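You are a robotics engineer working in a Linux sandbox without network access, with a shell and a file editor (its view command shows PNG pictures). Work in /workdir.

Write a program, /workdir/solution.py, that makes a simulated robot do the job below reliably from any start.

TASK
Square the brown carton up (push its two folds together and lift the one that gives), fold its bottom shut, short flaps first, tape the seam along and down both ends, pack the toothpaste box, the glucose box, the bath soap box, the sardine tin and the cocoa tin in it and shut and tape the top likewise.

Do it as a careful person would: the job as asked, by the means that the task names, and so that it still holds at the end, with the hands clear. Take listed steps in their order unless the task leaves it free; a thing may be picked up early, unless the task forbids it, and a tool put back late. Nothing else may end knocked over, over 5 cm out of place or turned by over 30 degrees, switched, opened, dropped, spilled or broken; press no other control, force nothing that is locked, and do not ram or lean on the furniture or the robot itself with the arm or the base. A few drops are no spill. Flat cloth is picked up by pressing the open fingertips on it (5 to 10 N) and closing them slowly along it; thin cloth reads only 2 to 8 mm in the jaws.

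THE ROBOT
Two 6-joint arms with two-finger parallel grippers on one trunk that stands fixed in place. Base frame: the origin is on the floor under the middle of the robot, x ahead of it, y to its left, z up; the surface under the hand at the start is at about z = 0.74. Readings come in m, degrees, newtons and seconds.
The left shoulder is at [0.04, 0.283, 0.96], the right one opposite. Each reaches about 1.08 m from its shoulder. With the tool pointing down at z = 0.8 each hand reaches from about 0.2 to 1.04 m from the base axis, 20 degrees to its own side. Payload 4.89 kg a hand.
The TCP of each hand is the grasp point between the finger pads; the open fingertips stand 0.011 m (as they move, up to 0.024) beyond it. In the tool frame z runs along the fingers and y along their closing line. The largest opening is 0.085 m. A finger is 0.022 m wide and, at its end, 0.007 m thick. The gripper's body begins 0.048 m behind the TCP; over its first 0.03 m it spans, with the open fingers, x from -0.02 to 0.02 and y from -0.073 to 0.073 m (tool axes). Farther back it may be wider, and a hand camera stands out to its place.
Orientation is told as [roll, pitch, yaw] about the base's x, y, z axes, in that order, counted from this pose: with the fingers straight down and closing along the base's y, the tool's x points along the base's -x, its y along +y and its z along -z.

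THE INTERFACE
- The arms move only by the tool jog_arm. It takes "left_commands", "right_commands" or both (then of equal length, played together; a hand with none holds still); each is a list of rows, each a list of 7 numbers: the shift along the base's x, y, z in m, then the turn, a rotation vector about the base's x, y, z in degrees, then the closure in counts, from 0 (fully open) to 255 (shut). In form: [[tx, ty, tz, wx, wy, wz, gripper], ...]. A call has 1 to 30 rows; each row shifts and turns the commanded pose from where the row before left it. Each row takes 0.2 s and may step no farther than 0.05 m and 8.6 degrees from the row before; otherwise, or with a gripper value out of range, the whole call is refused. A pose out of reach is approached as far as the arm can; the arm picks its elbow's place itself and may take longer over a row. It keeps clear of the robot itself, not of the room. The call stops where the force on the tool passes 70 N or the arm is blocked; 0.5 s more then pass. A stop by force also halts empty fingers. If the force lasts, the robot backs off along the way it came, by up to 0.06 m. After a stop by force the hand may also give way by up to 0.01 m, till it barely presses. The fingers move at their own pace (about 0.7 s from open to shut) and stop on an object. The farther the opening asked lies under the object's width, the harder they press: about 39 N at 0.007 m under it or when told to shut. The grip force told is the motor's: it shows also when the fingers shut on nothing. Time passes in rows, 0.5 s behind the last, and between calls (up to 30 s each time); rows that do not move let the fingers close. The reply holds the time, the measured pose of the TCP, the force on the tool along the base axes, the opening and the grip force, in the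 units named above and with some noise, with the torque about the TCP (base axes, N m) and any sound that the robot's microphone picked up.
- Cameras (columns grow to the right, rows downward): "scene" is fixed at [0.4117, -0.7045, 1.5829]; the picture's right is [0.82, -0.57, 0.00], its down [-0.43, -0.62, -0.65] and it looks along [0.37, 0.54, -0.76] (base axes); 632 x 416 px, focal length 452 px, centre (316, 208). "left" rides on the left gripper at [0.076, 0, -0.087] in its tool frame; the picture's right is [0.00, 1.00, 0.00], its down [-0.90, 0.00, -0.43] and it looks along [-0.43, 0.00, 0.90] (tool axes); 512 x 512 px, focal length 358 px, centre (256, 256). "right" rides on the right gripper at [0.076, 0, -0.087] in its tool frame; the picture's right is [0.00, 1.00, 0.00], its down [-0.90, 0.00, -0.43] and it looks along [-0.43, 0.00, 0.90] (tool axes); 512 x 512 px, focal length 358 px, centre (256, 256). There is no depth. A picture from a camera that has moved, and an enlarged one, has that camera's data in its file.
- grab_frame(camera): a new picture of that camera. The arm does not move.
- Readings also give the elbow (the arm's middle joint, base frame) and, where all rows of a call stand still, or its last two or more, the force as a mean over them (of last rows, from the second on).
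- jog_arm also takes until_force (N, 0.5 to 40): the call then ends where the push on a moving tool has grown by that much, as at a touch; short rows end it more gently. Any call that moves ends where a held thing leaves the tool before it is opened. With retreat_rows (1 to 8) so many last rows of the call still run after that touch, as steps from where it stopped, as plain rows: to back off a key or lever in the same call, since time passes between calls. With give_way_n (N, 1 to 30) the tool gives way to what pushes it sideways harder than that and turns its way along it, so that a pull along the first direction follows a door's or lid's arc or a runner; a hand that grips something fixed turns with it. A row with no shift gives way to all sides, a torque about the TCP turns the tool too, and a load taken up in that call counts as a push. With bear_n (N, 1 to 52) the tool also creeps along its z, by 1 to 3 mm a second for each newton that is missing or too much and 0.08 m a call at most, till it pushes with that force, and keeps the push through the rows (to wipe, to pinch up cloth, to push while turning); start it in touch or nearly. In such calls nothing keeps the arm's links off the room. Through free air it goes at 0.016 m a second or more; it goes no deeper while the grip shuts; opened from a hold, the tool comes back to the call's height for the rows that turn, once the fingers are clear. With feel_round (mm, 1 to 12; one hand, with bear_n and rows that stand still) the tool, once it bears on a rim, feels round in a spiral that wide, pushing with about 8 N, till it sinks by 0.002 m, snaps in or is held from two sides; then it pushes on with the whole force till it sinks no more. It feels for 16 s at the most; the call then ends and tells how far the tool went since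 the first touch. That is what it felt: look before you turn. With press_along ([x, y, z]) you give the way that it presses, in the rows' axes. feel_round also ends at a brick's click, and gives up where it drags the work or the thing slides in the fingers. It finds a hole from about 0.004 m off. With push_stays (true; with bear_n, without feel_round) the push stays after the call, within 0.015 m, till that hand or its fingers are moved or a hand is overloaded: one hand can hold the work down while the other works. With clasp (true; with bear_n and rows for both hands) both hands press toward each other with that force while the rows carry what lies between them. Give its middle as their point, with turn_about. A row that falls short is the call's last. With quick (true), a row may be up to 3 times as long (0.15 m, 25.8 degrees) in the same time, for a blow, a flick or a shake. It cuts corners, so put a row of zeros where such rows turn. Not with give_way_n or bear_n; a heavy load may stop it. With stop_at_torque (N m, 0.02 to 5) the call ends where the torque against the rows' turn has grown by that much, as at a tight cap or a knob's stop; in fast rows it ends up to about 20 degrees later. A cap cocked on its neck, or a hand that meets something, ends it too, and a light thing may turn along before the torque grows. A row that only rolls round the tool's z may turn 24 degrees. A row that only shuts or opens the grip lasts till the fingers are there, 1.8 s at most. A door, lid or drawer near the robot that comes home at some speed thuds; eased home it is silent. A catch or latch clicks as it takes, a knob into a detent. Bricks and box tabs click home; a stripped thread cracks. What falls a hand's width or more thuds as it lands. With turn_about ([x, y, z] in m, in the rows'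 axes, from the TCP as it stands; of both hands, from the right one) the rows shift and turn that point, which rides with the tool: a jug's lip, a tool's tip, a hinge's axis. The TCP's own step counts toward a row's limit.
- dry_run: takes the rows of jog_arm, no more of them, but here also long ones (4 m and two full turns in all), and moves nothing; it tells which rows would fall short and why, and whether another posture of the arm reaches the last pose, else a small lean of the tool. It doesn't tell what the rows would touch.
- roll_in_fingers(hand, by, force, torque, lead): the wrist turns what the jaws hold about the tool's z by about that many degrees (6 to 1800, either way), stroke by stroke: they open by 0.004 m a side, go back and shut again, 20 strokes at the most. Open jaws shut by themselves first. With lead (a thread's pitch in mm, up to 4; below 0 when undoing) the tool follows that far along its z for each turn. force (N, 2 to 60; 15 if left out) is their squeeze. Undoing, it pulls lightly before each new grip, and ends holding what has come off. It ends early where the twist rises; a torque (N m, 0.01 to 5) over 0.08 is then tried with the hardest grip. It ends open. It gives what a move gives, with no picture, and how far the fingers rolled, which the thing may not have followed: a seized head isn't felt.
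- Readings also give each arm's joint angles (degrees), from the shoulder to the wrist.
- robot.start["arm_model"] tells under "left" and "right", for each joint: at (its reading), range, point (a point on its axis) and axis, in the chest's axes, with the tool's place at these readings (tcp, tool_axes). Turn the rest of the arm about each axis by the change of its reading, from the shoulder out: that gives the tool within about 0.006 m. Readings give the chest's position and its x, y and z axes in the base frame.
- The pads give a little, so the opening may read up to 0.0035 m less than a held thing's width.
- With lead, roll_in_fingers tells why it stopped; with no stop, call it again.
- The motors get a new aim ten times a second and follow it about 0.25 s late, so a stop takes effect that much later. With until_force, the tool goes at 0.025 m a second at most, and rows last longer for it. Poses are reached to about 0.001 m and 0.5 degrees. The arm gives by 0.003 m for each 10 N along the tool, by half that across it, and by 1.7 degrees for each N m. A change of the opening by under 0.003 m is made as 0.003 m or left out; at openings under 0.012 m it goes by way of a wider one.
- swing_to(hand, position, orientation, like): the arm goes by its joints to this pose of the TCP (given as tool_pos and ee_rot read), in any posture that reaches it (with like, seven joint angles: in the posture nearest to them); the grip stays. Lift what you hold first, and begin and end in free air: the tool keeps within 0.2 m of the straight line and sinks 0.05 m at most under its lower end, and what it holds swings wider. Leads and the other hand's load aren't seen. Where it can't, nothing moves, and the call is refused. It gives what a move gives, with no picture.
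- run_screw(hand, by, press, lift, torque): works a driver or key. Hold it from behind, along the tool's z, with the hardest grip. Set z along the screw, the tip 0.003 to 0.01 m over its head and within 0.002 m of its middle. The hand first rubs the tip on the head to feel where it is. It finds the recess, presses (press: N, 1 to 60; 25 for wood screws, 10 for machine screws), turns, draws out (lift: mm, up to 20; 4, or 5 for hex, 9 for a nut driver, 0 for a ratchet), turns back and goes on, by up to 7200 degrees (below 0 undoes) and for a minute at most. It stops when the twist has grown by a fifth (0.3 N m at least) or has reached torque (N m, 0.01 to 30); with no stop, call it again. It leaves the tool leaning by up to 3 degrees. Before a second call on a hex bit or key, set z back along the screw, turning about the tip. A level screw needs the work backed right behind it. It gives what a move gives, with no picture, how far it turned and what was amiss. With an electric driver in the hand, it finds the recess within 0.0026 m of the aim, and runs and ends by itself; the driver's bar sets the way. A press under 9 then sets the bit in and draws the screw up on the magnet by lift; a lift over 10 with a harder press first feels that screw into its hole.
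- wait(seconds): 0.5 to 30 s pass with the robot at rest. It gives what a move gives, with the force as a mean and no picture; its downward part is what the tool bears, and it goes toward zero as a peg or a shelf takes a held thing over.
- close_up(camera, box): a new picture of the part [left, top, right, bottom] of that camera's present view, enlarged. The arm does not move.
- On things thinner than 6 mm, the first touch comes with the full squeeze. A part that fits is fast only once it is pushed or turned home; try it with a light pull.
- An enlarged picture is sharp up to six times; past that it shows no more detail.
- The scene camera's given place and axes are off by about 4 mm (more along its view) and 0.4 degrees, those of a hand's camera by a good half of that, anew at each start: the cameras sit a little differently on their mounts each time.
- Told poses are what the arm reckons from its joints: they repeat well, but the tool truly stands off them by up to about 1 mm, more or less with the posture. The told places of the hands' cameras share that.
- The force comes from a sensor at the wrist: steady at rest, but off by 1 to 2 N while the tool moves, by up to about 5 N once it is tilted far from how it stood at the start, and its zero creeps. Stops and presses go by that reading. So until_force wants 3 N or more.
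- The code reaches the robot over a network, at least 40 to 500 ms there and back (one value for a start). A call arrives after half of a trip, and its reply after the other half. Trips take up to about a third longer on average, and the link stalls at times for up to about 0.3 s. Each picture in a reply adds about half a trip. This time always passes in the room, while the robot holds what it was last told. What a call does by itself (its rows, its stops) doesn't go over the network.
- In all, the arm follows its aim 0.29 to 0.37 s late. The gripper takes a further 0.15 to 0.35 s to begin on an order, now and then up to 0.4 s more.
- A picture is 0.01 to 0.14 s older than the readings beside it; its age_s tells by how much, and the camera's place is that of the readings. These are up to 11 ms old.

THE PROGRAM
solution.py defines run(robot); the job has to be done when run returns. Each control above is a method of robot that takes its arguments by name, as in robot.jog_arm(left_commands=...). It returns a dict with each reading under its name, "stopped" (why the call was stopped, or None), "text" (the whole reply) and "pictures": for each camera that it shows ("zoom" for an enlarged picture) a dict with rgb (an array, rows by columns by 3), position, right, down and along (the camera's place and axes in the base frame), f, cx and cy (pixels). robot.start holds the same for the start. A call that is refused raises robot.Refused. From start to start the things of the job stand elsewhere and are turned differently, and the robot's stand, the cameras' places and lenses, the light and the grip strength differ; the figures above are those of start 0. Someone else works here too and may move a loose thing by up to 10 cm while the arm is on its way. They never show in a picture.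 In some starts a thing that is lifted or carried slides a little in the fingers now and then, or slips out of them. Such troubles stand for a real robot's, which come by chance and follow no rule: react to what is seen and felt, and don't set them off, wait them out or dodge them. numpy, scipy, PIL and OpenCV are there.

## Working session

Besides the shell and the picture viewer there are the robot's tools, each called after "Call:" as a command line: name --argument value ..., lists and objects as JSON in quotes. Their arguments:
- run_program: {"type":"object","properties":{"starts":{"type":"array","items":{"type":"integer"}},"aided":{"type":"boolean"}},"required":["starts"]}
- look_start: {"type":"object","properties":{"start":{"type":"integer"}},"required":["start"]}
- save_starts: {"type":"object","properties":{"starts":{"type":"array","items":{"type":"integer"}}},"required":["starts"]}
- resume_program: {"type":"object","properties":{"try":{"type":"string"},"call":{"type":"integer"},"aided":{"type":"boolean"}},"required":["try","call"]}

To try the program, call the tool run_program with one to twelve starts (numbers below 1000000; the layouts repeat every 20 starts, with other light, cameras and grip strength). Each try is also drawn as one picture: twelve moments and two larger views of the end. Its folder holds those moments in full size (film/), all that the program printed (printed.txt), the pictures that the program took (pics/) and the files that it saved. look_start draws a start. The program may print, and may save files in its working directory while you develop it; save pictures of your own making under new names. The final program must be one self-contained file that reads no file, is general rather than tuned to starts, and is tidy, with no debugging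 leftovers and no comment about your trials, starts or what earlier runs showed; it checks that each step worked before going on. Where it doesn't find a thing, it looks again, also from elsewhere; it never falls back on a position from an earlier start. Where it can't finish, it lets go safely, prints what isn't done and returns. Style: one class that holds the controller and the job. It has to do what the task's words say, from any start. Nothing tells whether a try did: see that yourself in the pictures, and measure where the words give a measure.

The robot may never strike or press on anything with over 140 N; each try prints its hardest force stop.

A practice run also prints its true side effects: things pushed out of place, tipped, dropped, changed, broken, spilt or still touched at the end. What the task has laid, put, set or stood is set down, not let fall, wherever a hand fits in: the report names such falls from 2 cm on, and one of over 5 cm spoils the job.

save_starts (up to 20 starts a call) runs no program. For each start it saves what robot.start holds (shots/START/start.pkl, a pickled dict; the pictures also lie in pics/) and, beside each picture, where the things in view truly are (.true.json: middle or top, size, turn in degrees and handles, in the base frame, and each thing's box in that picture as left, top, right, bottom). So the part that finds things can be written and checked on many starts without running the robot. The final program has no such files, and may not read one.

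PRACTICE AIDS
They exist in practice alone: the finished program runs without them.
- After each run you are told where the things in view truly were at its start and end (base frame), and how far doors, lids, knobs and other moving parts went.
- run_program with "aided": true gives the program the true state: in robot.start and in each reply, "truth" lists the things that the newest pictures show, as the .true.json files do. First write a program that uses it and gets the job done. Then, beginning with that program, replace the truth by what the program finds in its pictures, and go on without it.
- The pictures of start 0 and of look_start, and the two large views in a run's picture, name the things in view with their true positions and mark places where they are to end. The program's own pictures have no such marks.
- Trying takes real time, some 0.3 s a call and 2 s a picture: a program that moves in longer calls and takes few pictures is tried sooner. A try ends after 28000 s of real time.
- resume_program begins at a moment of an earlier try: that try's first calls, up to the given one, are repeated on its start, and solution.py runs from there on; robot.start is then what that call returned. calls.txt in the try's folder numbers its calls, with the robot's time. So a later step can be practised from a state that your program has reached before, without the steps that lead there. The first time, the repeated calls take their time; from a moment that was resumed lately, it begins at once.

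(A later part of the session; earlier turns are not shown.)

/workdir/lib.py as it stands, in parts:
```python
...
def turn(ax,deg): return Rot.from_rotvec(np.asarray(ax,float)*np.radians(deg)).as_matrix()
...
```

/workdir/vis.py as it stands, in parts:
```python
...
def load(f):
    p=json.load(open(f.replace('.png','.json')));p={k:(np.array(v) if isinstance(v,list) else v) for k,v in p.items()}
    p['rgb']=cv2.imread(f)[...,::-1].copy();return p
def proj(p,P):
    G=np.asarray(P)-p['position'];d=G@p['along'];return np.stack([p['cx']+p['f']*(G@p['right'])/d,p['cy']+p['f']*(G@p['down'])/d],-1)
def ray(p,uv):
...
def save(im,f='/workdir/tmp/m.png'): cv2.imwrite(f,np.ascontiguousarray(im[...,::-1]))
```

Call:
run_program --starts '[10,11,12,13,14,15,16,17,18,19]' --aided true

```text
start 10: the program ran to its end; ended at 26 s after 16 calls; force stops 0; side effects: none; picture: runs/019_start10/film.png
truly, at the start (base frame, m): brown carton middle [0.542, -0.159, 0.742], turned -94.0 degrees; toothpaste box middle [0.647, 0.103, 0.757], turned -85.0 degrees; brown carton inside top [0.497, -0.157, 0.828], turned -94.0 degrees; glucose box middle [0.499, 0.227, 0.76], turned 82.0 degrees; bath soap box middle [0.505, 0.051, 0.756], turned 88.0 degrees; sardine tin middle [0.74, 0.09, 0.753], turned 102.0 degrees; cocoa tin middle [0.426, 0.048, 0.762], turned -108.0 degrees; brown carton back wall middle [0.531, -0.329, 0.752], turned to 178.0 degrees (shut 90.0, open 0.0); brown carton back top flap middle [0.624, -0.335, 0.752], turned to 0.0 degrees (shut 90.0, open 0.0); brown carton right wall middle [0.528, -0.364, 0.745], turned to 2.0 degrees (shut 90.0, open 0.0); brown carton front top flap middle [0.635, -0.166, 0.742], turned to 0.0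 degrees (shut 90.0, open 0.0); brown carton left wall middle [0.544, -0.124, 0.749], turned to 2.0 degrees (shut 90.0, open 0.0); brown carton right top flap middle [0.618, -0.37, 0.745], turned to -0.0 degrees (shut 90.0, open 0.0); brown carton back bottom flap middle [0.437, -0.323, 0.752], turned to 0.0 degrees (shut 90.0, open 0.0); brown carton left top flap middle [0.634, -0.13, 0.749], turned to 0.0 degrees (shut 90.0, open 0.0); brown carton front bottom flap middle [0.448, -0.153, 0.742], turned to 0.0 degrees (shut 90.0, open 0.0)
truly, at the end (base frame, m): brown carton middle [0.542, -0.159, 0.742], turned -94.0 degrees; toothpaste box middle [0.647, 0.103, 0.757], turned -85.0 degrees; brown carton inside top [0.497, -0.157, 0.828], turned -94.0 degrees; glucose box middle [0.499, 0.227, 0.76], turned 82.0 degrees; bath soap box middle [0.505, 0.051, 0.756], turned 88.0 degrees; sardine tin middle [0.74, 0.09, 0.753], turned 102.0 degrees; cocoa tin middle [0.426, 0.048, 0.762], turned -108.0 degrees; brown carton left bottom flap middle [0.454, -0.119, 0.749], turned to 0.0 degrees (shut 90.0, open 0.0); brown carton front bottom flap middle [0.448, -0.153, 0.742], turned to 0.0 degrees (shut 90.0, open 0.0); brown carton left wall middle [0.544, -0.124, 0.749], turned to 2.0 degrees (shut 90.0, open 0.0); brown carton left top flap middle [0.634, -0.13, 0.749], turned to 0.0 degrees (shut 90.0, open 0.0); brown carton front top flap middle [0.635, -0.166, 0.742], turned to 0.0 degrees (shut 90.0, open 0.0); brown carton back bottom flap middle [0.437, -0.323, 0.752], turned to 0.0 degrees (shut 90.0, open 0.0); brown carton back wall middle [0.531, -0.329, 0.752], turned to 178.0 degrees (shut 90.0, open 0.0); brown carton right bottom flap middle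 [0.439, -0.358, 0.745], turned to -0.0 degrees (shut 90.0, open 0.0)
truly, parts that move: brown carton back wall turns from 90 (shut) to 0 (open) degrees: 178 at the start, 178 to 178 on the way, 178 at the end; brown carton back top flap turns from 90 (shut) to 0 (open) degrees: 0 at the start, 0 to 0 on the way, 0 at the end; brown carton right wall turns from 90 (shut) to 0 (open) degrees: 2 at the start, 2 to 2 on the way, 2 at the end; brown carton front top flap turns from 90 (shut) to 0 (open) degrees: 0 at the start, 0 to 0 on the way, 0 at the end; brown carton left wall turns from 90 (shut) to 0 (open) degrees: 2 at the start, 2 to 2 on the way, 2 at the end; brown carton right top flap turns from 90 (shut) to 0 (open) degrees: -0 at the start, -0 to -0 on the way, -0 at the end; brown carton back bottom flap turns from 90 (shut) to 0 (open) degrees: 0 at the start, 0 to 0 on the way, 0 at the end; brown carton left top flap turns from 90 (shut) to 0 (open) degrees: 0 at the start, 0 to 0 on the way, 0 at the end

start 11: the program ran to its end; ended at 29 s after 16 calls; force stops 0; side effects: none; picture: runs/019_start11/film.png
truly, at the start (base frame, m): brown carton middle [0.71, -0.165, 0.742], turned -90.0 degrees; toothpaste box middle [0.853, 0.16, 0.757], turned 56.0 degrees; brown carton inside top [0.665, -0.165, 0.828], turned -90.0 degrees; glucose box middle [0.783, 0.013, 0.76], turned 159.0 degrees; bath soap box middle [0.719, 0.203, 0.756], turned 50.0 degrees; sardine tin middle [0.577, 0.168, 0.753], turned -64.0 degrees; cocoa tin middle [0.614, 0.013, 0.762], turned -102.0 degrees; brown carton back bottom flap middle [0.616, -0.335, 0.752], turned to 0.0 degrees (shut 90.0, open 0.0); brown carton front bottom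 flap middle [0.616, -0.165, 0.742], turned to 0.0 degrees (shut 90.0, open 0.0); brown carton back wall middle [0.71, -0.335, 0.752], turned to 178.0 degrees (shut 90.0, open 0.0); brown carton right bottom flap middle [0.62, -0.37, 0.745], turned to -0.0 degrees (shut 90.0, open 0.0); brown carton left bottom flap middle [0.62, -0.13, 0.749], turned to 0.0 degrees (shut 90.0, open 0.0); brown carton left wall middle [0.71, -0.13, 0.749], turned to 2.0 degrees (shut 90.0, open 0.0); brown carton back top flap middle [0.804, -0.335, 0.752], turned to 0.0 degrees (shut 90.0, open 0.0); brown carton front top flap middle [0.804, -0.165, 0.742], turned to 0.0 degrees (shut 90.0, open 0.0); brown carton left top flap middle [0.8, -0.13, 0.749], turned to 0.0 degrees (shut 90.0, open 0.0)
truly, at the end (base frame, m): brown carton middle [0.71, -0.165, 0.742], turned -90.0 degrees; toothpaste box middle [0.853, 0.16, 0.757], turned 56.0 degrees; brown carton inside top [0.665, -0.165, 0.828], turned -90.0 degrees; glucose box middle [0.783, 0.013, 0.76], turned 159.0 degrees; bath soap box middle [0.719, 0.203, 0.756], turned 50.0 degrees; sardine tin middle [0.577, 0.168, 0.753], turned -64.0 degrees; cocoa tin middle [0.614, 0.013, 0.762], turned -102.0 degrees; brown carton left bottom flap middle [0.62, -0.13, 0.749], turned to 0.0 degrees (shut 90.0, open 0.0); brown carton left wall middle [0.71, -0.13, 0.749], turned to 2.0 degrees (shut 90.0, open 0.0); brown carton front bottom flap middle [0.616, -0.165, 0.742], turned to 0.0 degrees (shut 90.0, open 0.0); brown carton left top flap middle [0.8, -0.13, 0.749], turned to 0.0 degrees (shut 90.0, open 0.0); brown carton front top flap middle [0.804, -0.165, 0.742], turned to 0.0 degrees (shut 90.0, open 0.0); brown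 carton back bottom flap middle [0.616, -0.335, 0.752], turned to 0.0 degrees (shut 90.0, open 0.0); brown carton back wall middle [0.71, -0.335, 0.752], turned to 178.0 degrees (shut 90.0, open 0.0); brown carton right bottom flap middle [0.62, -0.37, 0.745], turned to -0.0 degrees (shut 90.0, open 0.0); brown carton back top flap middle [0.804, -0.335, 0.752], turned to 0.0 degrees (shut 90.0, open 0.0)
truly, parts that move: brown carton back bottom flap turns from 90 (shut) to 0 (open) degrees: 0 at the start, 0 to 0 on the way, 0 at the end; brown carton front bottom flap turns from 90 (shut) to 0 (open) degrees: 0 at the start, 0 to 0 on the way, 0 at the end; brown carton back wall turns from 90 (shut) to 0 (open) degrees: 178 at the start, 178 to 178 on the way, 178 at the end; brown carton right bottom flap turns from 90 (shut) to 0 (open) degrees: -0 at the start, -0 to -0 on the way, -0 at the end; brown carton left bottom flap turns from 90 (shut) to 0 (open) degrees: 0 at the start, 0 to 0 on the way, 0 at the end; brown carton left wall turns from 90 (shut) to 0 (open) degrees: 2 at the start, 2 to 2 on the way, 2 at the end; brown carton back top flap turns from 90 (shut) to 0 (open) degrees: 0 at the start, 0 to 0 on the way, 0 at the end; brown carton front top flap turns from 90 (shut) to 0 (open) degrees: 0 at the start, 0 to 0 on the way, 0 at the end

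start 12: the program ran to its end; ended at 34 s after 20 calls; force stops 0; side effects: none; picture: runs/019_start12/film.png
truly, at the start (base frame, m): brown carton middle [0.594, -0.177, 0.742], turned -81.0 degrees; toothpaste box middle [0.828, 0.147, 0.757], turned -158.0 degrees; brown carton inside top [0.55, -0.184, 0.828], turned -81.0 degrees; glucose box middle [0.759, 0.035, 0.76], turned 94.0 degrees; bath soap box middle [0.634, 0.037, 0.756], turned 17.0 degrees; sardine tin middle [0.7, 0.229, 0.753], turned -88.0 degrees; cocoa tin middle [0.533, 0.123, 0.762], turned -16.0 degrees; brown carton back wall middle [0.621, -0.345, 0.752], turned to 178.0 degrees (shut 90.0, open 0.0); brown carton back top flap middle [0.713, -0.33, 0.752], turned to 0.0 degrees (shut 90.0, open 0.0); brown carton left wall middle [0.589, -0.142, 0.749], turned to 2.0 degrees (shut 90.0, open 0.0); brown carton front top flap middle [0.687, -0.162, 0.742], turned to 0.0 degrees (shut 90.0, open 0.0); brown carton left top flap middle [0.678, -0.128, 0.749], turned to 0.0 degrees (shut 90.0, open 0.0); brown carton right wall middle [0.626, -0.38, 0.745], turned to 2.0 degrees (shut 90.0, open 0.0); brown carton back bottom flap middle [0.528, -0.36, 0.752], turned to 0.0 degrees (shut 90.0, open 0.0); brown carton front bottom flap middle [0.501, -0.192, 0.742], turned to 0.0 degrees (shut 90.0, open 0.0); brown carton right top flap middle [0.715, -0.365, 0.745], turned to -0.0 degrees (shut 90.0, open 0.0)
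truly, at the end (base frame, m): brown carton middle [0.594, -0.177, 0.742], turned -81.0 degrees; toothpaste box middle [0.828, 0.147, 0.757], turned -158.0 degrees; brown carton inside top [0.55, -0.184, 0.828], turned -81.0 degrees; glucose box middle [0.759, 0.035, 0.76], turned 94.0 degrees; bath soap box middle [0.634, 0.037, 0.756], turned 17.0 degrees; sardine tin middle [0.7, 0.229, 0.753], turned -88.0 degrees; cocoa tin middle [0.533, 0.123, 0.762], turned -16.0 degrees; red tape gun middle [0.707, -0.544, 0.769], turned 6.0 degrees; brown carton right wall middle [0.626, -0.38, 0.745], turned to 2.0 degrees (shut 90.0, open 0.0); brown carton right top flap middle [0.715, -0.365, 0.745], turned to -0.0 degrees (shut 90.0, open 0.0); brown carton right bottom flap middle [0.537, -0.394, 0.745], turned to -0.0 degrees (shut 90.0, open 0.0); brown carton back wall middle [0.621, -0.345, 0.752], turned to 178.0 degrees (shut 90.0, open 0.0); brown carton back top flap middle [0.713, -0.33, 0.752], turned to 0.0 degrees (shut 90.0, open 0.0); brown carton back bottom flap middle [0.528, -0.36, 0.752], turned to 0.0 degrees (shut 90.0, open 0.0); brown carton left wall middle [0.589, -0.142, 0.749], turned to 2.0 degrees (shut 90.0, open 0.0); brown carton left bottom flap middle [0.5, -0.156, 0.749], turned to 0.0 degrees (shut 90.0, open 0.0)
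truly, parts that move: brown carton back wall turns from 90 (shut) to 0 (open) degrees: 178 at the start, 178 to 178 on the way, 178 at the end; brown carton back top flap turns from 90 (shut) to 0 (open) degrees: 0 at the start, 0 to 0 on the way, 0 at the end; brown carton left wall turns from 90 (shut) to 0 (open) degrees: 2 at the start, 2 to 2 on the way, 2 at the end; brown carton front top flap turns from 90 (shut) to 0 (open) degrees: 0 at the start, 0 to 0 on the way, 0 at the end; brown carton left top flap turns from 90 (shut) to 0 (open) degrees: 0 at the start, 0 to 0 on the way, 0 at the end; brown carton right wall turns from 90 (shut) to 0 (open) degrees: 2 at the start, 2 to 2 on the way, 2 at the end; brown carton back bottom flap turns from 90 (shut) to 0 (open) degrees: 0 at the start, 0 to 0 on the way, 0 at the end; brown carton front bottom flap turns from 90 (shut) to 0 (open) degrees: 0 at the start, 0 to 0 on the way, 0 at the end

start 13: the program ran to its end; ended at 29 s after 20 calls; force stops 0; side effects: none; picture: runs/019_start13/film.png
truly, at the start (base frame, m): brown carton middle [0.637, -0.11, 0.742], turned -113.0 degrees; toothpaste box middle [0.553, 0.226, 0.757], turned 7.0 degrees; brown carton inside top [0.596, -0.093, 0.828], turned -113.0 degrees; glucose box middle [0.702, 0.121, 0.76], turned -7.0 degrees; bath soap box middle [0.562, 0.132, 0.756], turned -106.0 degrees; sardine tin middle [0.653, 0.352, 0.753], turned 105.0 degrees; cocoa tin middle [0.476, 0.029, 0.762], turned 4.0 degrees; brown carton back wall middle [0.569, -0.266, 0.752], turned to 178.0 degrees (shut 90.0, open 0.0); brown carton back top flap middle [0.655, -0.304, 0.752], turned to 0.0 degrees (shut 90.0, open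 0.0); brown carton back bottom flap middle [0.483, -0.229, 0.752], turned to 0.0 degrees (shut 90.0, open 0.0); brown carton front top flap middle [0.723, -0.148, 0.742], turned to 0.0 degrees (shut 90.0, open 0.0); brown carton left wall middle [0.65, -0.078, 0.749], turned to 2.0 degrees (shut 90.0, open 0.0); brown carton left top flap middle [0.733, -0.114, 0.749], turned to 0.0 degrees (shut 90.0, open 0.0); brown carton front bottom flap middle [0.55, -0.073, 0.742], turned to 0.0 degrees (shut 90.0, open 0.0); red tape gun middle [0.604, -0.503, 0.769], turned 0.0 degrees; brown carton left bottom flap middle [0.568, -0.042, 0.749], turned to 0.0 degrees (shut 90.0, open 0.0)
truly, at the end (base frame, m): brown carton middle [0.637, -0.11, 0.742], turned -113.0 degrees; toothpaste box middle [0.553, 0.226, 0.757], turned 7.0 degrees; glucose box middle [0.702, 0.121, 0.76], turned -7.0 degrees; bath soap box middle [0.562, 0.132, 0.756], turned -106.0 degrees; sardine tin middle [0.653, 0.352, 0.753], turned 105.0 degrees; cocoa tin middle [0.476, 0.029, 0.762], turned 4.0 degrees; red tape gun middle [0.604, -0.503, 0.769], turned 0.0 degrees; brown carton left bottom flap middle [0.568, -0.042, 0.749], turned to 0.0 degrees (shut 90.0, open 0.0); brown carton front bottom flap middle [0.55, -0.073, 0.742], turned to 0.0 degrees (shut 90.0, open 0.0); brown carton right top flap middle [0.638, -0.334, 0.745], turned to -0.0 degrees (shut 90.0, open 0.0); brown carton right wall middle [0.555, -0.299, 0.745], turned to 2.0 degrees (shut 90.0, open 0.0); brown carton back top flap middle [0.655, -0.304, 0.752], turned to 0.0 degrees (shut 90.0, open 0.0); brown carton left wall middle [0.65, -0.078, 0.749], turned to 2.0 degrees (shut 90.0, open 0.0); brown carton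 back wall middle [0.569, -0.266, 0.752], turned to 178.0 degrees (shut 90.0, open 0.0); brown carton back bottom flap middle [0.483, -0.229, 0.752], turned to 0.0 degrees (shut 90.0, open 0.0); brown carton left top flap middle [0.733, -0.114, 0.749], turned to 0.0 degrees (shut 90.0, open 0.0)
truly, parts that move: brown carton back wall turns from 90 (shut) to 0 (open) degrees: 178 at the start, 178 to 178 on the way, 178 at the end; brown carton back top flap turns from 90 (shut) to 0 (open) degrees: 0 at the start, 0 to 0 on the way, 0 at the end; brown carton back bottom flap turns from 90 (shut) to 0 (open) degrees: 0 at the start, 0 to 0 on the way, 0 at the end; brown carton front top flap turns from 90 (shut) to 0 (open) degrees: 0 at the start, 0 to 0 on the way, 0 at the end; brown carton left wall turns from 90 (shut) to 0 (open) degrees: 2 at the start, 2 to 2 on the way, 2 at the end; brown carton left top flap turns from 90 (shut) to 0 (open) degrees: 0 at the start, 0 to 0 on the way, 0 at the end; brown carton front bottom flap turns from 90 (shut) to 0 (open) degrees: 0 at the start, 0 to 0 on the way, 0 at the end; brown carton left bottom flap turns from 90 (shut) to 0 (open) degrees: 0 at the start, 0 to 0 on the way, 0 at the end

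start 14: the program ran to its end; ended at 26 s after 16 calls; force stops 0; side effects: none; picture: runs/019_start14/film.png
truly, at the start (base frame, m): brown carton middle [0.584, -0.165, 0.742], turned -103.0 degrees; toothpaste box middle [0.846, 0.114, 0.757], turned -51.0 degrees; brown carton inside top [0.54, -0.155, 0.828], turned -103.0 degrees; glucose box middle [0.664, 0.054, 0.76], turned -87.0 degrees; bath soap box middle [0.566, 0.109, 0.756], turned 87.0 degrees; sardine tin middle [0.654, 0.213, 0.753], turned -69.0 degrees; cocoa tin middle [0.446, 0.071, 0.762], turned 60.0 degrees; brown carton back wall middle [0.547, -0.33, 0.752], turned to 178.0 degrees (shut 90.0, open 0.0); brown carton back bottom flap middle [0.455, -0.31, 0.752], turned to 0.0 degrees (shut 90.0, open 0.0); brown carton back top flap middle [0.638, -0.351, 0.752], turned to 0.0 degrees (shut 90.0, open 0.0); brown carton front bottom flap middle [0.492, -0.144, 0.742], turned to 0.0 degrees (shut 90.0, open 0.0); brown carton left wall middle [0.591, -0.13, 0.749], turned to 2.0 degrees (shut 90.0, open 0.0); brown carton front top flap middle [0.675, -0.185, 0.742], turned to 0.0 degrees (shut 90.0, open 0.0); brown carton left bottom flap middle [0.504, -0.111, 0.749], turned to 0.0 degrees (shut 90.0, open 0.0); brown carton left top flap middle [0.679, -0.15, 0.749], turned to 0.0 degrees (shut 90.0, open 0.0)
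truly, at the end (base frame, m): brown carton middle [0.584, -0.165, 0.742], turned -103.0 degrees; toothpaste box middle [0.846, 0.114, 0.757], turned -51.0 degrees; brown carton inside top [0.54, -0.155, 0.828], turned -103.0 degrees; glucose box middle [0.664, 0.054, 0.76], turned -87.0 degrees; bath soap box middle [0.566, 0.109, 0.756], turned 87.0 degrees; sardine tin middle [0.654, 0.213, 0.753], turned -69.0 degrees; cocoa tin middle [0.446, 0.071, 0.762], turned 60.0 degrees; brown carton left bottom flap middle [0.504, -0.111, 0.749], turned to 0.0 degrees (shut 90.0, open 0.0); brown carton front bottom flap middle [0.492, -0.144, 0.742], turned to 0.0 degrees (shut 90.0, open 0.0); brown carton left wall middle [0.591, -0.13, 0.749], turned to 2.0 degrees (shut 90.0, open 0.0); brown carton left top flap middle [0.679, -0.15, 0.749], turned to 0.0 degrees (shut 90.0, open 0.0); brown carton front top flap middle [0.675, -0.185, 0.742], turned to 0.0 degrees (shut 90.0, open 0.0); brown carton back bottom flap middle [0.455, -0.31, 0.752], turned to 0.0 degrees (shut 90.0, open 0.0); brown carton back wall middle [0.547, -0.33, 0.752], turned to 178.0 degrees (shut 90.0, open 0.0)
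truly, parts that move: brown carton back wall turns from 90 (shut) to 0 (open) degrees: 178 at the start, 178 to 178 on the way, 178 at the end; brown carton back bottom flap turns from 90 (shut) to 0 (open) degrees: 0 at the start, 0 to 0 on the way, 0 at the end; brown carton back top flap turns from 90 (shut) to 0 (open) degrees: 0 at the start, 0 to 0 on the way, 0 at the end; brown carton front bottom flap turns from 90 (shut) to 0 (open) degrees: 0 at the start, 0 to 0 on the way, 0 at the end; brown carton left wall turns from 90 (shut) to 0 (open) degrees: 2 at the start, 2 to 2 on the way, 2 at the end; brown carton front top flap turns from 90 (shut) to 0 (open) degrees: 0 at the start, 0 to 0 on the way, 0 at the end; brown carton left bottom flap turns from 90 (shut) to 0 (open) degrees: 0 at the start, 0 to 0 on the way, 0 at the end; brown carton left top flap turns from 90 (shut) to 0 (open) degrees: 0 at the start, 0 to 0 on the way, 0 at the end

start 15: the program ran to its end; ended at 25 s after 16 calls; force stops 0; side effects: none; picture: runs/019_start15/film.png
truly, at the start (base frame, m): brown carton middle [0.677, -0.285, 0.742], turned -107.0 degrees; toothpaste box middle [0.88, -0.057, 0.757], turned -133.0 degrees; brown carton inside top [0.634, -0.272, 0.828], turned -107.0 degrees; glucose box middle [0.714, -0.01, 0.76], turned 178.0 degrees; bath soap box middle [0.68, 0.129, 0.756], turned 145.0 degrees; sardine tin middle [0.529, 0.026, 0.753], turned -101.0 degrees; cocoa tin middle [0.504, -0.086, 0.762], turned 95.0 degrees; brown carton back bottom flap middle [0.538, -0.421, 0.752], turned to 0.0 degrees (shut 90.0, open 0.0); brown carton right bottom flap middle [0.532, -0.455, 0.745], turned to -0.0 degrees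 (shut 90.0, open 0.0); brown carton back wall middle [0.628, -0.448, 0.752], turned to 178.0 degrees (shut 90.0, open 0.0); brown carton right wall middle [0.618, -0.481, 0.745], turned to 2.0 degrees (shut 90.0, open 0.0); brown carton front bottom flap middle [0.587, -0.258, 0.742], turned to 0.0 degrees (shut 90.0, open 0.0); brown carton back top flap middle [0.718, -0.475, 0.752], turned to 0.0 degrees (shut 90.0, open 0.0); brown carton left bottom flap middle [0.601, -0.225, 0.749], turned to 0.0 degrees (shut 90.0, open 0.0); brown carton right top flap middle [0.704, -0.507, 0.745], turned to -0.0 degrees (shut 90.0, open 0.0); brown carton left wall middle [0.687, -0.251, 0.749], turned to 2.0 degrees (shut 90.0, open 0.0)
truly, at the end (base frame, m): brown carton middle [0.677, -0.285, 0.742], turned -107.0 degrees; toothpaste box middle [0.88, -0.057, 0.757], turned -133.0 degrees; brown carton inside top [0.634, -0.272, 0.828], turned -107.0 degrees; glucose box middle [0.714, -0.01, 0.76], turned 178.0 degrees; bath soap box middle [0.68, 0.129, 0.756], turned 145.0 degrees; sardine tin middle [0.529, 0.026, 0.753], turned -101.0 degrees; cocoa tin middle [0.504, -0.086, 0.762], turned 95.0 degrees; brown carton left bottom flap middle [0.601, -0.225, 0.749], turned to 0.0 degrees (shut 90.0, open 0.0); brown carton front bottom flap middle [0.587, -0.258, 0.742], turned to 0.0 degrees (shut 90.0, open 0.0); brown carton left wall middle [0.687, -0.251, 0.749], turned to 2.0 degrees (shut 90.0, open 0.0); brown carton left top flap middle [0.773, -0.277, 0.749], turned to 0.0 degrees (shut 90.0, open 0.0); brown carton back bottom flap middle [0.538, -0.421, 0.752], turned to 0.0 degrees (shut 90.0, open 0.0); brown carton front top flap middle [0.766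, -0.312, 0.742], turned to 0.0 degrees (shut 90.0, open 0.0); brown carton right bottom flap middle [0.532, -0.455, 0.745], turned to -0.0 degrees (shut 90.0, open 0.0); brown carton back wall middle [0.628, -0.448, 0.752], turned to 178.0 degrees (shut 90.0, open 0.0); brown carton right wall middle [0.618, -0.481, 0.745], turned to 2.0 degrees (shut 90.0, open 0.0)
truly, parts that move: brown carton back bottom flap turns from 90 (shut) to 0 (open) degrees: 0 at the start, 0 to 0 on the way, 0 at the end; brown carton right bottom flap turns from 90 (shut) to 0 (open) degrees: -0 at the start, -0 to -0 on the way, -0 at the end; brown carton back wall turns from 90 (shut) to 0 (open) degrees: 178 at the start, 178 to 178 on the way, 178 at the end; brown carton right wall turns from 90 (shut) to 0 (open) degrees: 2 at the start, 2 to 2 on the way, 2 at the end; brown carton front bottom flap turns from 90 (shut) to 0 (open) degrees: 0 at the start, 0 to 0 on the way, 0 at the end; brown carton back top flap turns from 90 (shut) to 0 (open) degrees: 0 at the start, 0 to 0 on the way, 0 at the end; brown carton left bottom flap turns from 90 (shut) to 0 (open) degrees: 0 at the start, 0 to 0 on the way, 0 at the end; brown carton right top flap turns from 90 (shut) to 0 (open) degrees: -0 at the start, -0 to -0 on the way, -0 at the end

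start 16: the program ran to its end; ended at 36 s after 20 calls; force stops 0; side effects: none; picture: runs/019_start16/film.png
truly, at the start (base frame, m): toothpaste box middle [0.758, 0.179, 0.757], turned 50.0 degrees; brown carton inside top [0.47, -0.087, 0.828], turned -90.0 degrees; glucose box middle [0.612, 0.161, 0.76], turned 138.0 degrees; bath soap box middle [0.483, 0.36, 0.756], turned 28.0 degrees; sardine tin middle [0.62, 0.312, 0.753], turned -60.0 degrees; cocoa tin middle [0.497, 0.132, 0.762], turned -100.0 degrees; brown carton back wall middle [0.515, -0.257, 0.752], turned to 178.0 degrees (shut 90.0, open 0.0); brown carton left wall middle [0.514, -0.052, 0.749], turned to 2.0 degrees (shut 90.0, open 0.0); brown carton front top flap middle [0.608, -0.086, 0.742], turned to 0.0 degrees (shut 90.0, open 0.0); brown carton back top flap middle [0.609, -0.256, 0.752], turned to 0.0 degrees (shut 90.0, open 0.0); brown carton left top flap middle [0.604, -0.051, 0.749], turned to 0.0 degrees (shut 90.0, open 0.0); brown carton front bottom flap middle [0.42, -0.088, 0.742], turned to 0.0 degrees (shut 90.0, open 0.0); brown carton back bottom flap middle [0.421, -0.258, 0.752], turned to 0.0 degrees (shut 90.0, open 0.0); brown carton left bottom flap middle [0.424, -0.053, 0.749], turned to 0.0 degrees (shut 90.0, open 0.0); brown carton right bottom flap middle [0.426, -0.293, 0.745], turned to -0.0 degrees (shut 90.0, open 0.0); carton leaflet middle [0.945, -0.128, 0.873], turned -94.0 degrees
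truly, at the end (base frame, m): brown carton middle [0.514, -0.087, 0.742], turned -90.0 degrees; glucose box middle [0.612, 0.161, 0.76], turned 138.0 degrees; bath soap box middle [0.483, 0.36, 0.756], turned 28.0 degrees; sardine tin middle [0.62, 0.312, 0.753], turned -60.0 degrees; cocoa tin middle [0.497, 0.132, 0.762], turned -100.0 degrees; red tape gun middle [0.617, -0.514, 0.769], turned -2.0 degrees; brown carton left wall middle [0.514, -0.052, 0.749], turned to 2.0 degrees (shut 90.0, open 0.0); brown carton left bottom flap middle [0.424, -0.053, 0.749], turned to 0.0 degrees (shut 90.0, open 0.0); brown carton right top flap middle [0.606, -0.291, 0.745], turned to -0.0 degrees (shut 90.0, open 0.0); brown carton left top flap middle [0.604, -0.051, 0.749], turned to 0.0 degrees (shut 90.0, open 0.0); brown carton right wall middle [0.516, -0.292, 0.745], turned to 2.0 degrees (shut 90.0, open 0.0); brown carton front bottom flap middle [0.42, -0.088, 0.742], turned to 0.0 degrees (shut 90.0, open 0.0); brown carton back top flap middle [0.609, -0.256, 0.752], turned to 0.0 degrees (shut 90.0, open 0.0); brown carton front top flap middle [0.608, -0.086, 0.742], turned to 0.0 degrees (shut 90.0, open 0.0); brown carton back wall middle [0.515, -0.257, 0.752], turned to 178.0 degrees (shut 90.0, open 0.0); brown carton right bottom flap middle [0.426, -0.293, 0.745], turned to -0.0 degrees (shut 90.0, open 0.0)
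truly, parts that move: brown carton back wall turns from 90 (shut) to 0 (open) degrees: 178 at the start, 178 to 178 on the way, 178 at the end; brown carton left wall turns from 90 (shut) to 0 (open) degrees: 2 at the start, 2 to 2 on the way, 2 at the end; brown carton front top flap turns from 90 (shut) to 0 (open) degrees: 0 at the start, 0 to 0 on the way, 0 at the end; brown carton back top flap turns from 90 (shut) to 0 (open) degrees: 0 at the start, 0 to 0 on the way, 0 at the end; brown carton left top flap turns from 90 (shut) to 0 (open) degrees: 0 at the start, 0 to 0 on the way, 0 at the end; brown carton front bottom flap turns from 90 (shut) to 0 (open) degrees: 0 at the start, 0 to 0 on the way, 0 at the end; brown carton back bottom flap turns from 90 (shut) to 0 (open) degrees: 0 at the start, 0 to 0 on the way, 0 at the end; brown carton left bottom flap turns from 90 (shut) to 0 (open) degrees: 0 at the start, 0 to 0 on the way, 0 at the end

start 17: the program ran to its end; ended at 28 s after 20 calls; force stops 0; side effects: none; picture: runs/019_start17/film.png
truly, at the start (base frame, m): brown carton middle [0.584, -0.087, 0.742], turned -91.0 degrees; toothpaste box middle [0.756, 0.056, 0.757], turned -70.0 degrees; brown carton inside top [0.539, -0.086, 0.828], turned -91.0 degrees; glucose box middle [0.579, 0.28, 0.76], turned -14.0 degrees; bath soap box middle [0.445, 0.214, 0.756], turned -70.0 degrees; sardine tin middle [0.61, 0.103, 0.753], turned 36.0 degrees; cocoa tin middle [0.456, 0.091, 0.762], turned -26.0 degrees; brown carton back bottom flap middle [0.487, -0.255, 0.752], turned to 0.0 degrees (shut 90.0, open 0.0); brown carton back wall middle [0.581, -0.257, 0.752], turned to 178.0 degrees (shut 90.0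, open 0.0); brown carton front bottom flap middle [0.49, -0.085, 0.742], turned to 0.0 degrees (shut 90.0, open 0.0); brown carton left bottom flap middle [0.495, -0.05, 0.749], turned to 0.0 degrees (shut 90.0, open 0.0); brown carton left wall middle [0.585, -0.052, 0.749], turned to 2.0 degrees (shut 90.0, open 0.0); brown carton back top flap middle [0.675, -0.258, 0.752], turned to 0.0 degrees (shut 90.0, open 0.0); brown carton front top flap middle [0.678, -0.088, 0.742], turned to 0.0 degrees (shut 90.0, open 0.0); brown carton left top flap middle [0.674, -0.053, 0.749], turned to 0.0 degrees (shut 90.0, open 0.0)
truly, at the end (base frame, m): brown carton middle [0.584, -0.087, 0.742], turned -91.0 degrees; toothpaste box middle [0.756, 0.056, 0.757], turned -70.0 degrees; brown carton inside top [0.539, -0.086, 0.828], turned -91.0 degrees; glucose box middle [0.579, 0.28, 0.76], turned -14.0 degrees; bath soap box middle [0.445, 0.214, 0.756], turned -70.0 degrees; sardine tin middle [0.61, 0.103, 0.753], turned 36.0 degrees; cocoa tin middle [0.456, 0.091, 0.762], turned -26.0 degrees; red tape gun middle [0.593, -0.55, 0.769], turned 4.0 degrees; brown carton left bottom flap middle [0.495, -0.05, 0.749], turned to 0.0 degrees (shut 90.0, open 0.0); brown carton front bottom flap middle [0.49, -0.085, 0.742], turned to 0.0 degrees (shut 90.0, open 0.0); brown carton left wall middle [0.585, -0.052, 0.749], turned to 2.0 degrees (shut 90.0, open 0.0); brown carton left top flap middle [0.674, -0.053, 0.749], turned to 0.0 degrees (shut 90.0, open 0.0); brown carton back wall middle [0.581, -0.257, 0.752], turned to 178.0 degrees (shut 90.0, open 0.0); brown carton front top flap middle [0.678, -0.088, 0.742], turned to 0.0 degrees (shut 90.0, open 0.0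); brown carton back bottom flap middle [0.487, -0.255, 0.752], turned to 0.0 degrees (shut 90.0, open 0.0); brown carton back top flap middle [0.675, -0.258, 0.752], turned to 0.0 degrees (shut 90.0, open 0.0)
truly, parts that move: brown carton back bottom flap turns from 90 (shut) to 0 (open) degrees: 0 at the start, 0 to 0 on the way, 0 at the end; brown carton back wall turns from 90 (shut) to 0 (open) degrees: 178 at the start, 178 to 178 on the way, 178 at the end; brown carton front bottom flap turns from 90 (shut) to 0 (open) degrees: 0 at the start, 0 to 0 on the way, 0 at the end; brown carton left bottom flap turns from 90 (shut) to 0 (open) degrees: 0 at the start, 0 to 0 on the way, 0 at the end; brown carton left wall turns from 90 (shut) to 0 (open) degrees: 2 at the start, 2 to 2 on the way, 2 at the end; brown carton back top flap turns from 90 (shut) to 0 (open) degrees: 0 at the start, 0 to 0 on the way, 0 at the end; brown carton front top flap turns from 90 (shut) to 0 (open) degrees: 0 at the start, 0 to 0 on the way, 0 at the end; brown carton left top flap turns from 90 (shut) to 0 (open) degrees: 0 at the start, 0 to 0 on the way, 0 at the end

start 18: the program ran to its end; ended at 19 s after 16 calls; force stops 0; side effects: none; picture: runs/019_start18/film.png
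truly, at the start (base frame, m): toothpaste box middle [0.902, 0.033, 0.757], turned -9.0 degrees; brown carton inside top [0.744, -0.201, 0.828], turned -102.0 degrees; glucose box middle [0.73, -0.035, 0.76], turned -177.0 degrees; bath soap box middle [0.735, 0.127, 0.756], turned -163.0 degrees; sardine tin middle [0.582, 0.089, 0.753], turned -92.0 degrees; cocoa tin middle [0.613, -0.067, 0.762], turned 124.0 degrees; brown carton back bottom flap middle [0.66, -0.357, 0.752], turned to 0.0 degrees (shut 90.0, open 0.0); brown carton front bottom flap middle [0.696, -0.191, 0.742], turned to 0.0 degrees (shut 90.0, open 0.0); brown carton right bottom flap middle [0.656, -0.392, 0.745], turned to -0.0 degrees (shut 90.0, open 0.0); brown carton left bottom flap middle [0.707, -0.157, 0.749], turned to 0.0 degrees (shut 90.0, open 0.0); brown carton back wall middle [0.752, -0.377, 0.752], turned to 178.0 degrees (shut 90.0, open 0.0); brown carton right wall middle [0.744, -0.411, 0.745], turned to 2.0 degrees (shut 90.0, open 0.0); brown carton left wall middle [0.795, -0.176, 0.749], turned to 2.0 degrees (shut 90.0, open 0.0); brown carton back top flap middle [0.843, -0.396, 0.752], turned to 0.0 degrees (shut 90.0, open 0.0); brown carton right top flap middle [0.832, -0.43, 0.745], turned to -0.0 degrees (shut 90.0, open 0.0); brown carton front top flap middle [0.879, -0.23, 0.742], turned to 0.0 degrees (shut 90.0, open 0.0)
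truly, at the end (base frame, m): toothpaste box middle [0.902, 0.033, 0.757], turned -9.0 degrees; brown carton inside top [0.744, -0.201, 0.828], turned -102.0 degrees; glucose box middle [0.73, -0.035, 0.76], turned -177.0 degrees; bath soap box middle [0.735, 0.127, 0.756], turned -163.0 degrees; sardine tin middle [0.582, 0.089, 0.753], turned -92.0 degrees; cocoa tin middle [0.613, -0.067, 0.762], turned 124.0 degrees; brown carton left bottom flap middle [0.707, -0.157, 0.749], turned to 0.0 degrees (shut 90.0, open 0.0); brown carton front bottom flap middle [0.696, -0.191, 0.742], turned to 0.0 degrees (shut 90.0, open 0.0); brown carton left wall middle [0.795, -0.176, 0.749], turned to 2.0 degrees (shut 90.0, open 0.0); brown carton back bottom flap middle [0.66, -0.357, 0.752], turned to 0.0 degrees (shut 90.0, open 0.0); brown carton left top flap middle [0.883, -0.195, 0.749], turned to 0.0 degrees (shut 90.0, open 0.0); brown carton front top flap middle [0.879, -0.23, 0.742], turned to 0.0 degrees (shut 90.0, open 0.0); brown carton right bottom flap middle [0.656, -0.392, 0.745], turned to -0.0 degrees (shut 90.0, open 0.0); brown carton back wall middle [0.752, -0.377, 0.752], turned to 178.0 degrees (shut 90.0, open 0.0); brown carton right wall middle [0.744, -0.411, 0.745], turned to 2.0 degrees (shut 90.0, open 0.0); brown carton back top flap middle [0.843, -0.396, 0.752], turned to 0.0 degrees (shut 90.0, open 0.0)
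truly, parts that move: brown carton back bottom flap turns from 90 (shut) to 0 (open) degrees: 0 at the start, 0 to 0 on the way, 0 at the end; brown carton front bottom flap turns from 90 (shut) to 0 (open) degrees: 0 at the start, 0 to 0 on the way, 0 at the end; brown carton right bottom flap turns from 90 (shut) to 0 (open) degrees: -0 at the start, -0 to -0 on the way, -0 at the end; brown carton left bottom flap turns from 90 (shut) to 0 (open) degrees: 0 at the start, 0 to 0 on the way, 0 at the end; brown carton back wall turns from 90 (shut) to 0 (open) degrees: 178 at the start, 178 to 178 on the way, 178 at the end; brown carton right wall turns from 90 (shut) to 0 (open) degrees: 2 at the start, 2 to 2 on the way, 2 at the end; brown carton left wall turns from 90 (shut) to 0 (open) degrees: 2 at the start, 2 to 2 on the way, 2 at the end; brown carton back top flap turns from 90 (shut) to 0 (open) degrees: 0 at the start, 0 to 0 on the way, 0 at the end

start 19: the program ran to its end; ended at 27 s after 20 calls; force stops 0; side effects: none; picture: runs/019_start19/film.png
truly, at the start (base frame, m): brown carton middle [0.627, -0.155, 0.742], turned -101.0 degrees; toothpaste box middle [0.745, 0.253, 0.757], turned -29.0 degrees; brown carton inside top [0.583, -0.147, 0.828], turned -101.0 degrees; glucose box middle [0.713, 0.083, 0.76], turned -165.0 degrees; bath soap box middle [0.502, 0.134, 0.756], turned -65.0 degrees; sardine tin middle [0.589, 0.147, 0.753], turned -92.0 degrees; cocoa tin middle [0.436, 0.028, 0.762], turned -102.0 degrees; brown carton back wall middle [0.595, -0.322, 0.752], turned to 178.0 degrees (shut 90.0, open 0.0); brown carton back bottom flap middle [0.503, -0.304, 0.752], turned to 0.0 degrees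 (shut 90.0, open 0.0); brown carton front bottom flap middle [0.535, -0.137, 0.742], turned to 0.0 degrees (shut 90.0, open 0.0); brown carton left wall middle [0.634, -0.12, 0.749], turned to 2.0 degrees (shut 90.0, open 0.0); brown carton back top flap middle [0.687, -0.34, 0.752], turned to 0.0 degrees (shut 90.0, open 0.0); brown carton left bottom flap middle [0.545, -0.104, 0.749], turned to 0.0 degrees (shut 90.0, open 0.0); brown carton front top flap middle [0.719, -0.173, 0.742], turned to 0.0 degrees (shut 90.0, open 0.0); brown carton left top flap middle [0.722, -0.137, 0.749], turned to 0.0 degrees (shut 90.0, open 0.0); carton leaflet middle [0.898, -0.114, 0.873], turned -91.0 degrees
truly, at the end (base frame, m): toothpaste box middle [0.745, 0.253, 0.757], turned -29.0 degrees; glucose box middle [0.713, 0.083, 0.76], turned -165.0 degrees; bath soap box middle [0.502, 0.134, 0.756], turned -65.0 degrees; sardine tin middle [0.589, 0.147, 0.753], turned -92.0 degrees; cocoa tin middle [0.436, 0.028, 0.762], turned -102.0 degrees; red tape gun middle [0.671, -0.572, 0.769], turned 20.0 degrees; brown carton left bottom flap middle [0.545, -0.104, 0.749], turned to 0.0 degrees (shut 90.0, open 0.0); brown carton front bottom flap middle [0.535, -0.137, 0.742], turned to 0.0 degrees (shut 90.0, open 0.0); brown carton right top flap middle [0.677, -0.373, 0.745], turned to -0.0 degrees (shut 90.0, open 0.0); brown carton right wall middle [0.588, -0.357, 0.745], turned to 2.0 degrees (shut 90.0, open 0.0); brown carton back top flap middle [0.687, -0.34, 0.752], turned to 0.0 degrees (shut 90.0, open 0.0); brown carton left wall middle [0.634, -0.12, 0.749], turned to 2.0 degrees (shut 90.0, open 0.0); brown carton back wall middle [0.595, -0.322, 0.752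], turned to 178.0 degrees (shut 90.0, open 0.0); brown carton back bottom flap middle [0.503, -0.304, 0.752], turned to 0.0 degrees (shut 90.0, open 0.0); brown carton left top flap middle [0.722, -0.137, 0.749], turned to 0.0 degrees (shut 90.0, open 0.0); brown carton front top flap middle [0.719, -0.173, 0.742], turned to 0.0 degrees (shut 90.0, open 0.0)
truly, parts that move: brown carton back wall turns from 90 (shut) to 0 (open) degrees: 178 at the start, 178 to 178 on the way, 178 at the end; brown carton back bottom flap turns from 90 (shut) to 0 (open) degrees: 0 at the start, 0 to 0 on the way, 0 at the end; brown carton front bottom flap turns from 90 (shut) to 0 (open) degrees: 0 at the start, 0 to 0 on the way, 0 at the end; brown carton left wall turns from 90 (shut) to 0 (open) degrees: 2 at the start, 2 to 2 on the way, 2 at the end; brown carton back top flap turns from 90 (shut) to 0 (open) degrees: 0 at the start, 0 to 0 on the way, 0 at the end; brown carton left bottom flap turns from 90 (shut) to 0 (open) degrees: 0 at the start, 0 to 0 on the way, 0 at the end; brown carton front top flap turns from 90 (shut) to 0 (open) degrees: 0 at the start, 0 to 0 on the way, 0 at the end; brown carton left top flap turns from 90 (shut) to 0 (open) degrees: 0 at the start, 0 to 0 on the way, 0 at the end
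```

```bash
cd /workdir
cat > data.py <<'E'
import glob,json,numpy as np,cv2
from vis import load
def rundir(s): return f'runs/{"017" if s<10 else "019"}_start{s}'
def pics(s): return [dict(load(f),file=f) for f in sorted(glob.glob(rundir(s)+'/pics/*.png')) if 'scene' not in f and '/000_' not in f]
def truth(s): return json.load(open(rundir(s)+'/truth.json'))
E
python3 - <<'E'
from data import *
from vis import *
ims=[]
for s in range(20):
    P=pics(s)[:4]; xs=np.arange(.25,1.27,.004); ys=np.arange(.6,-1.0,-.004)
    G=np.stack([*np.meshgrid(xs[::-1],ys,indexing='ij'),np.full((len(xs),len(ys)),.74)],-1); out=np.zeros(G.shape,'u1'); best=np.full(G.shape[:2],9.)
    for p in P:
        uv=proj(p,G); im=cv2.remap(p['rgb'],uv[...,0].astype('f4')-.5,uv[...,1].astype('f4')-.5,cv2.INTER_LINEAR)
        ok=(uv>0).all(-1)&(uv<511).all(-1)&~((uv[...,1]>300)&(abs(uv[...,0]-256)>105))&(uv[...,1]<480)
        d=np.linalg.norm(G[...,:2]-p['position'][:2],axis=-1); m=ok&(d<best); out[m]=im[m]; best[m]=d[m]
    out=np.ascontiguousarray(out); cv2.putText(out,str(s),(3,18),0,.6,(255,255,0),2)
    for x in(.5,1.0): out[int((1.27-x)/.004),::4]=255
    for y in(0,-.5): out[::4,int((.6-y)/.004)]=255
    ims.append(out)
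save(np.vstack([np.hstack(ims[i:i+4]) for i in range(0,20,4)]))
E
```

```text
(no output)
```

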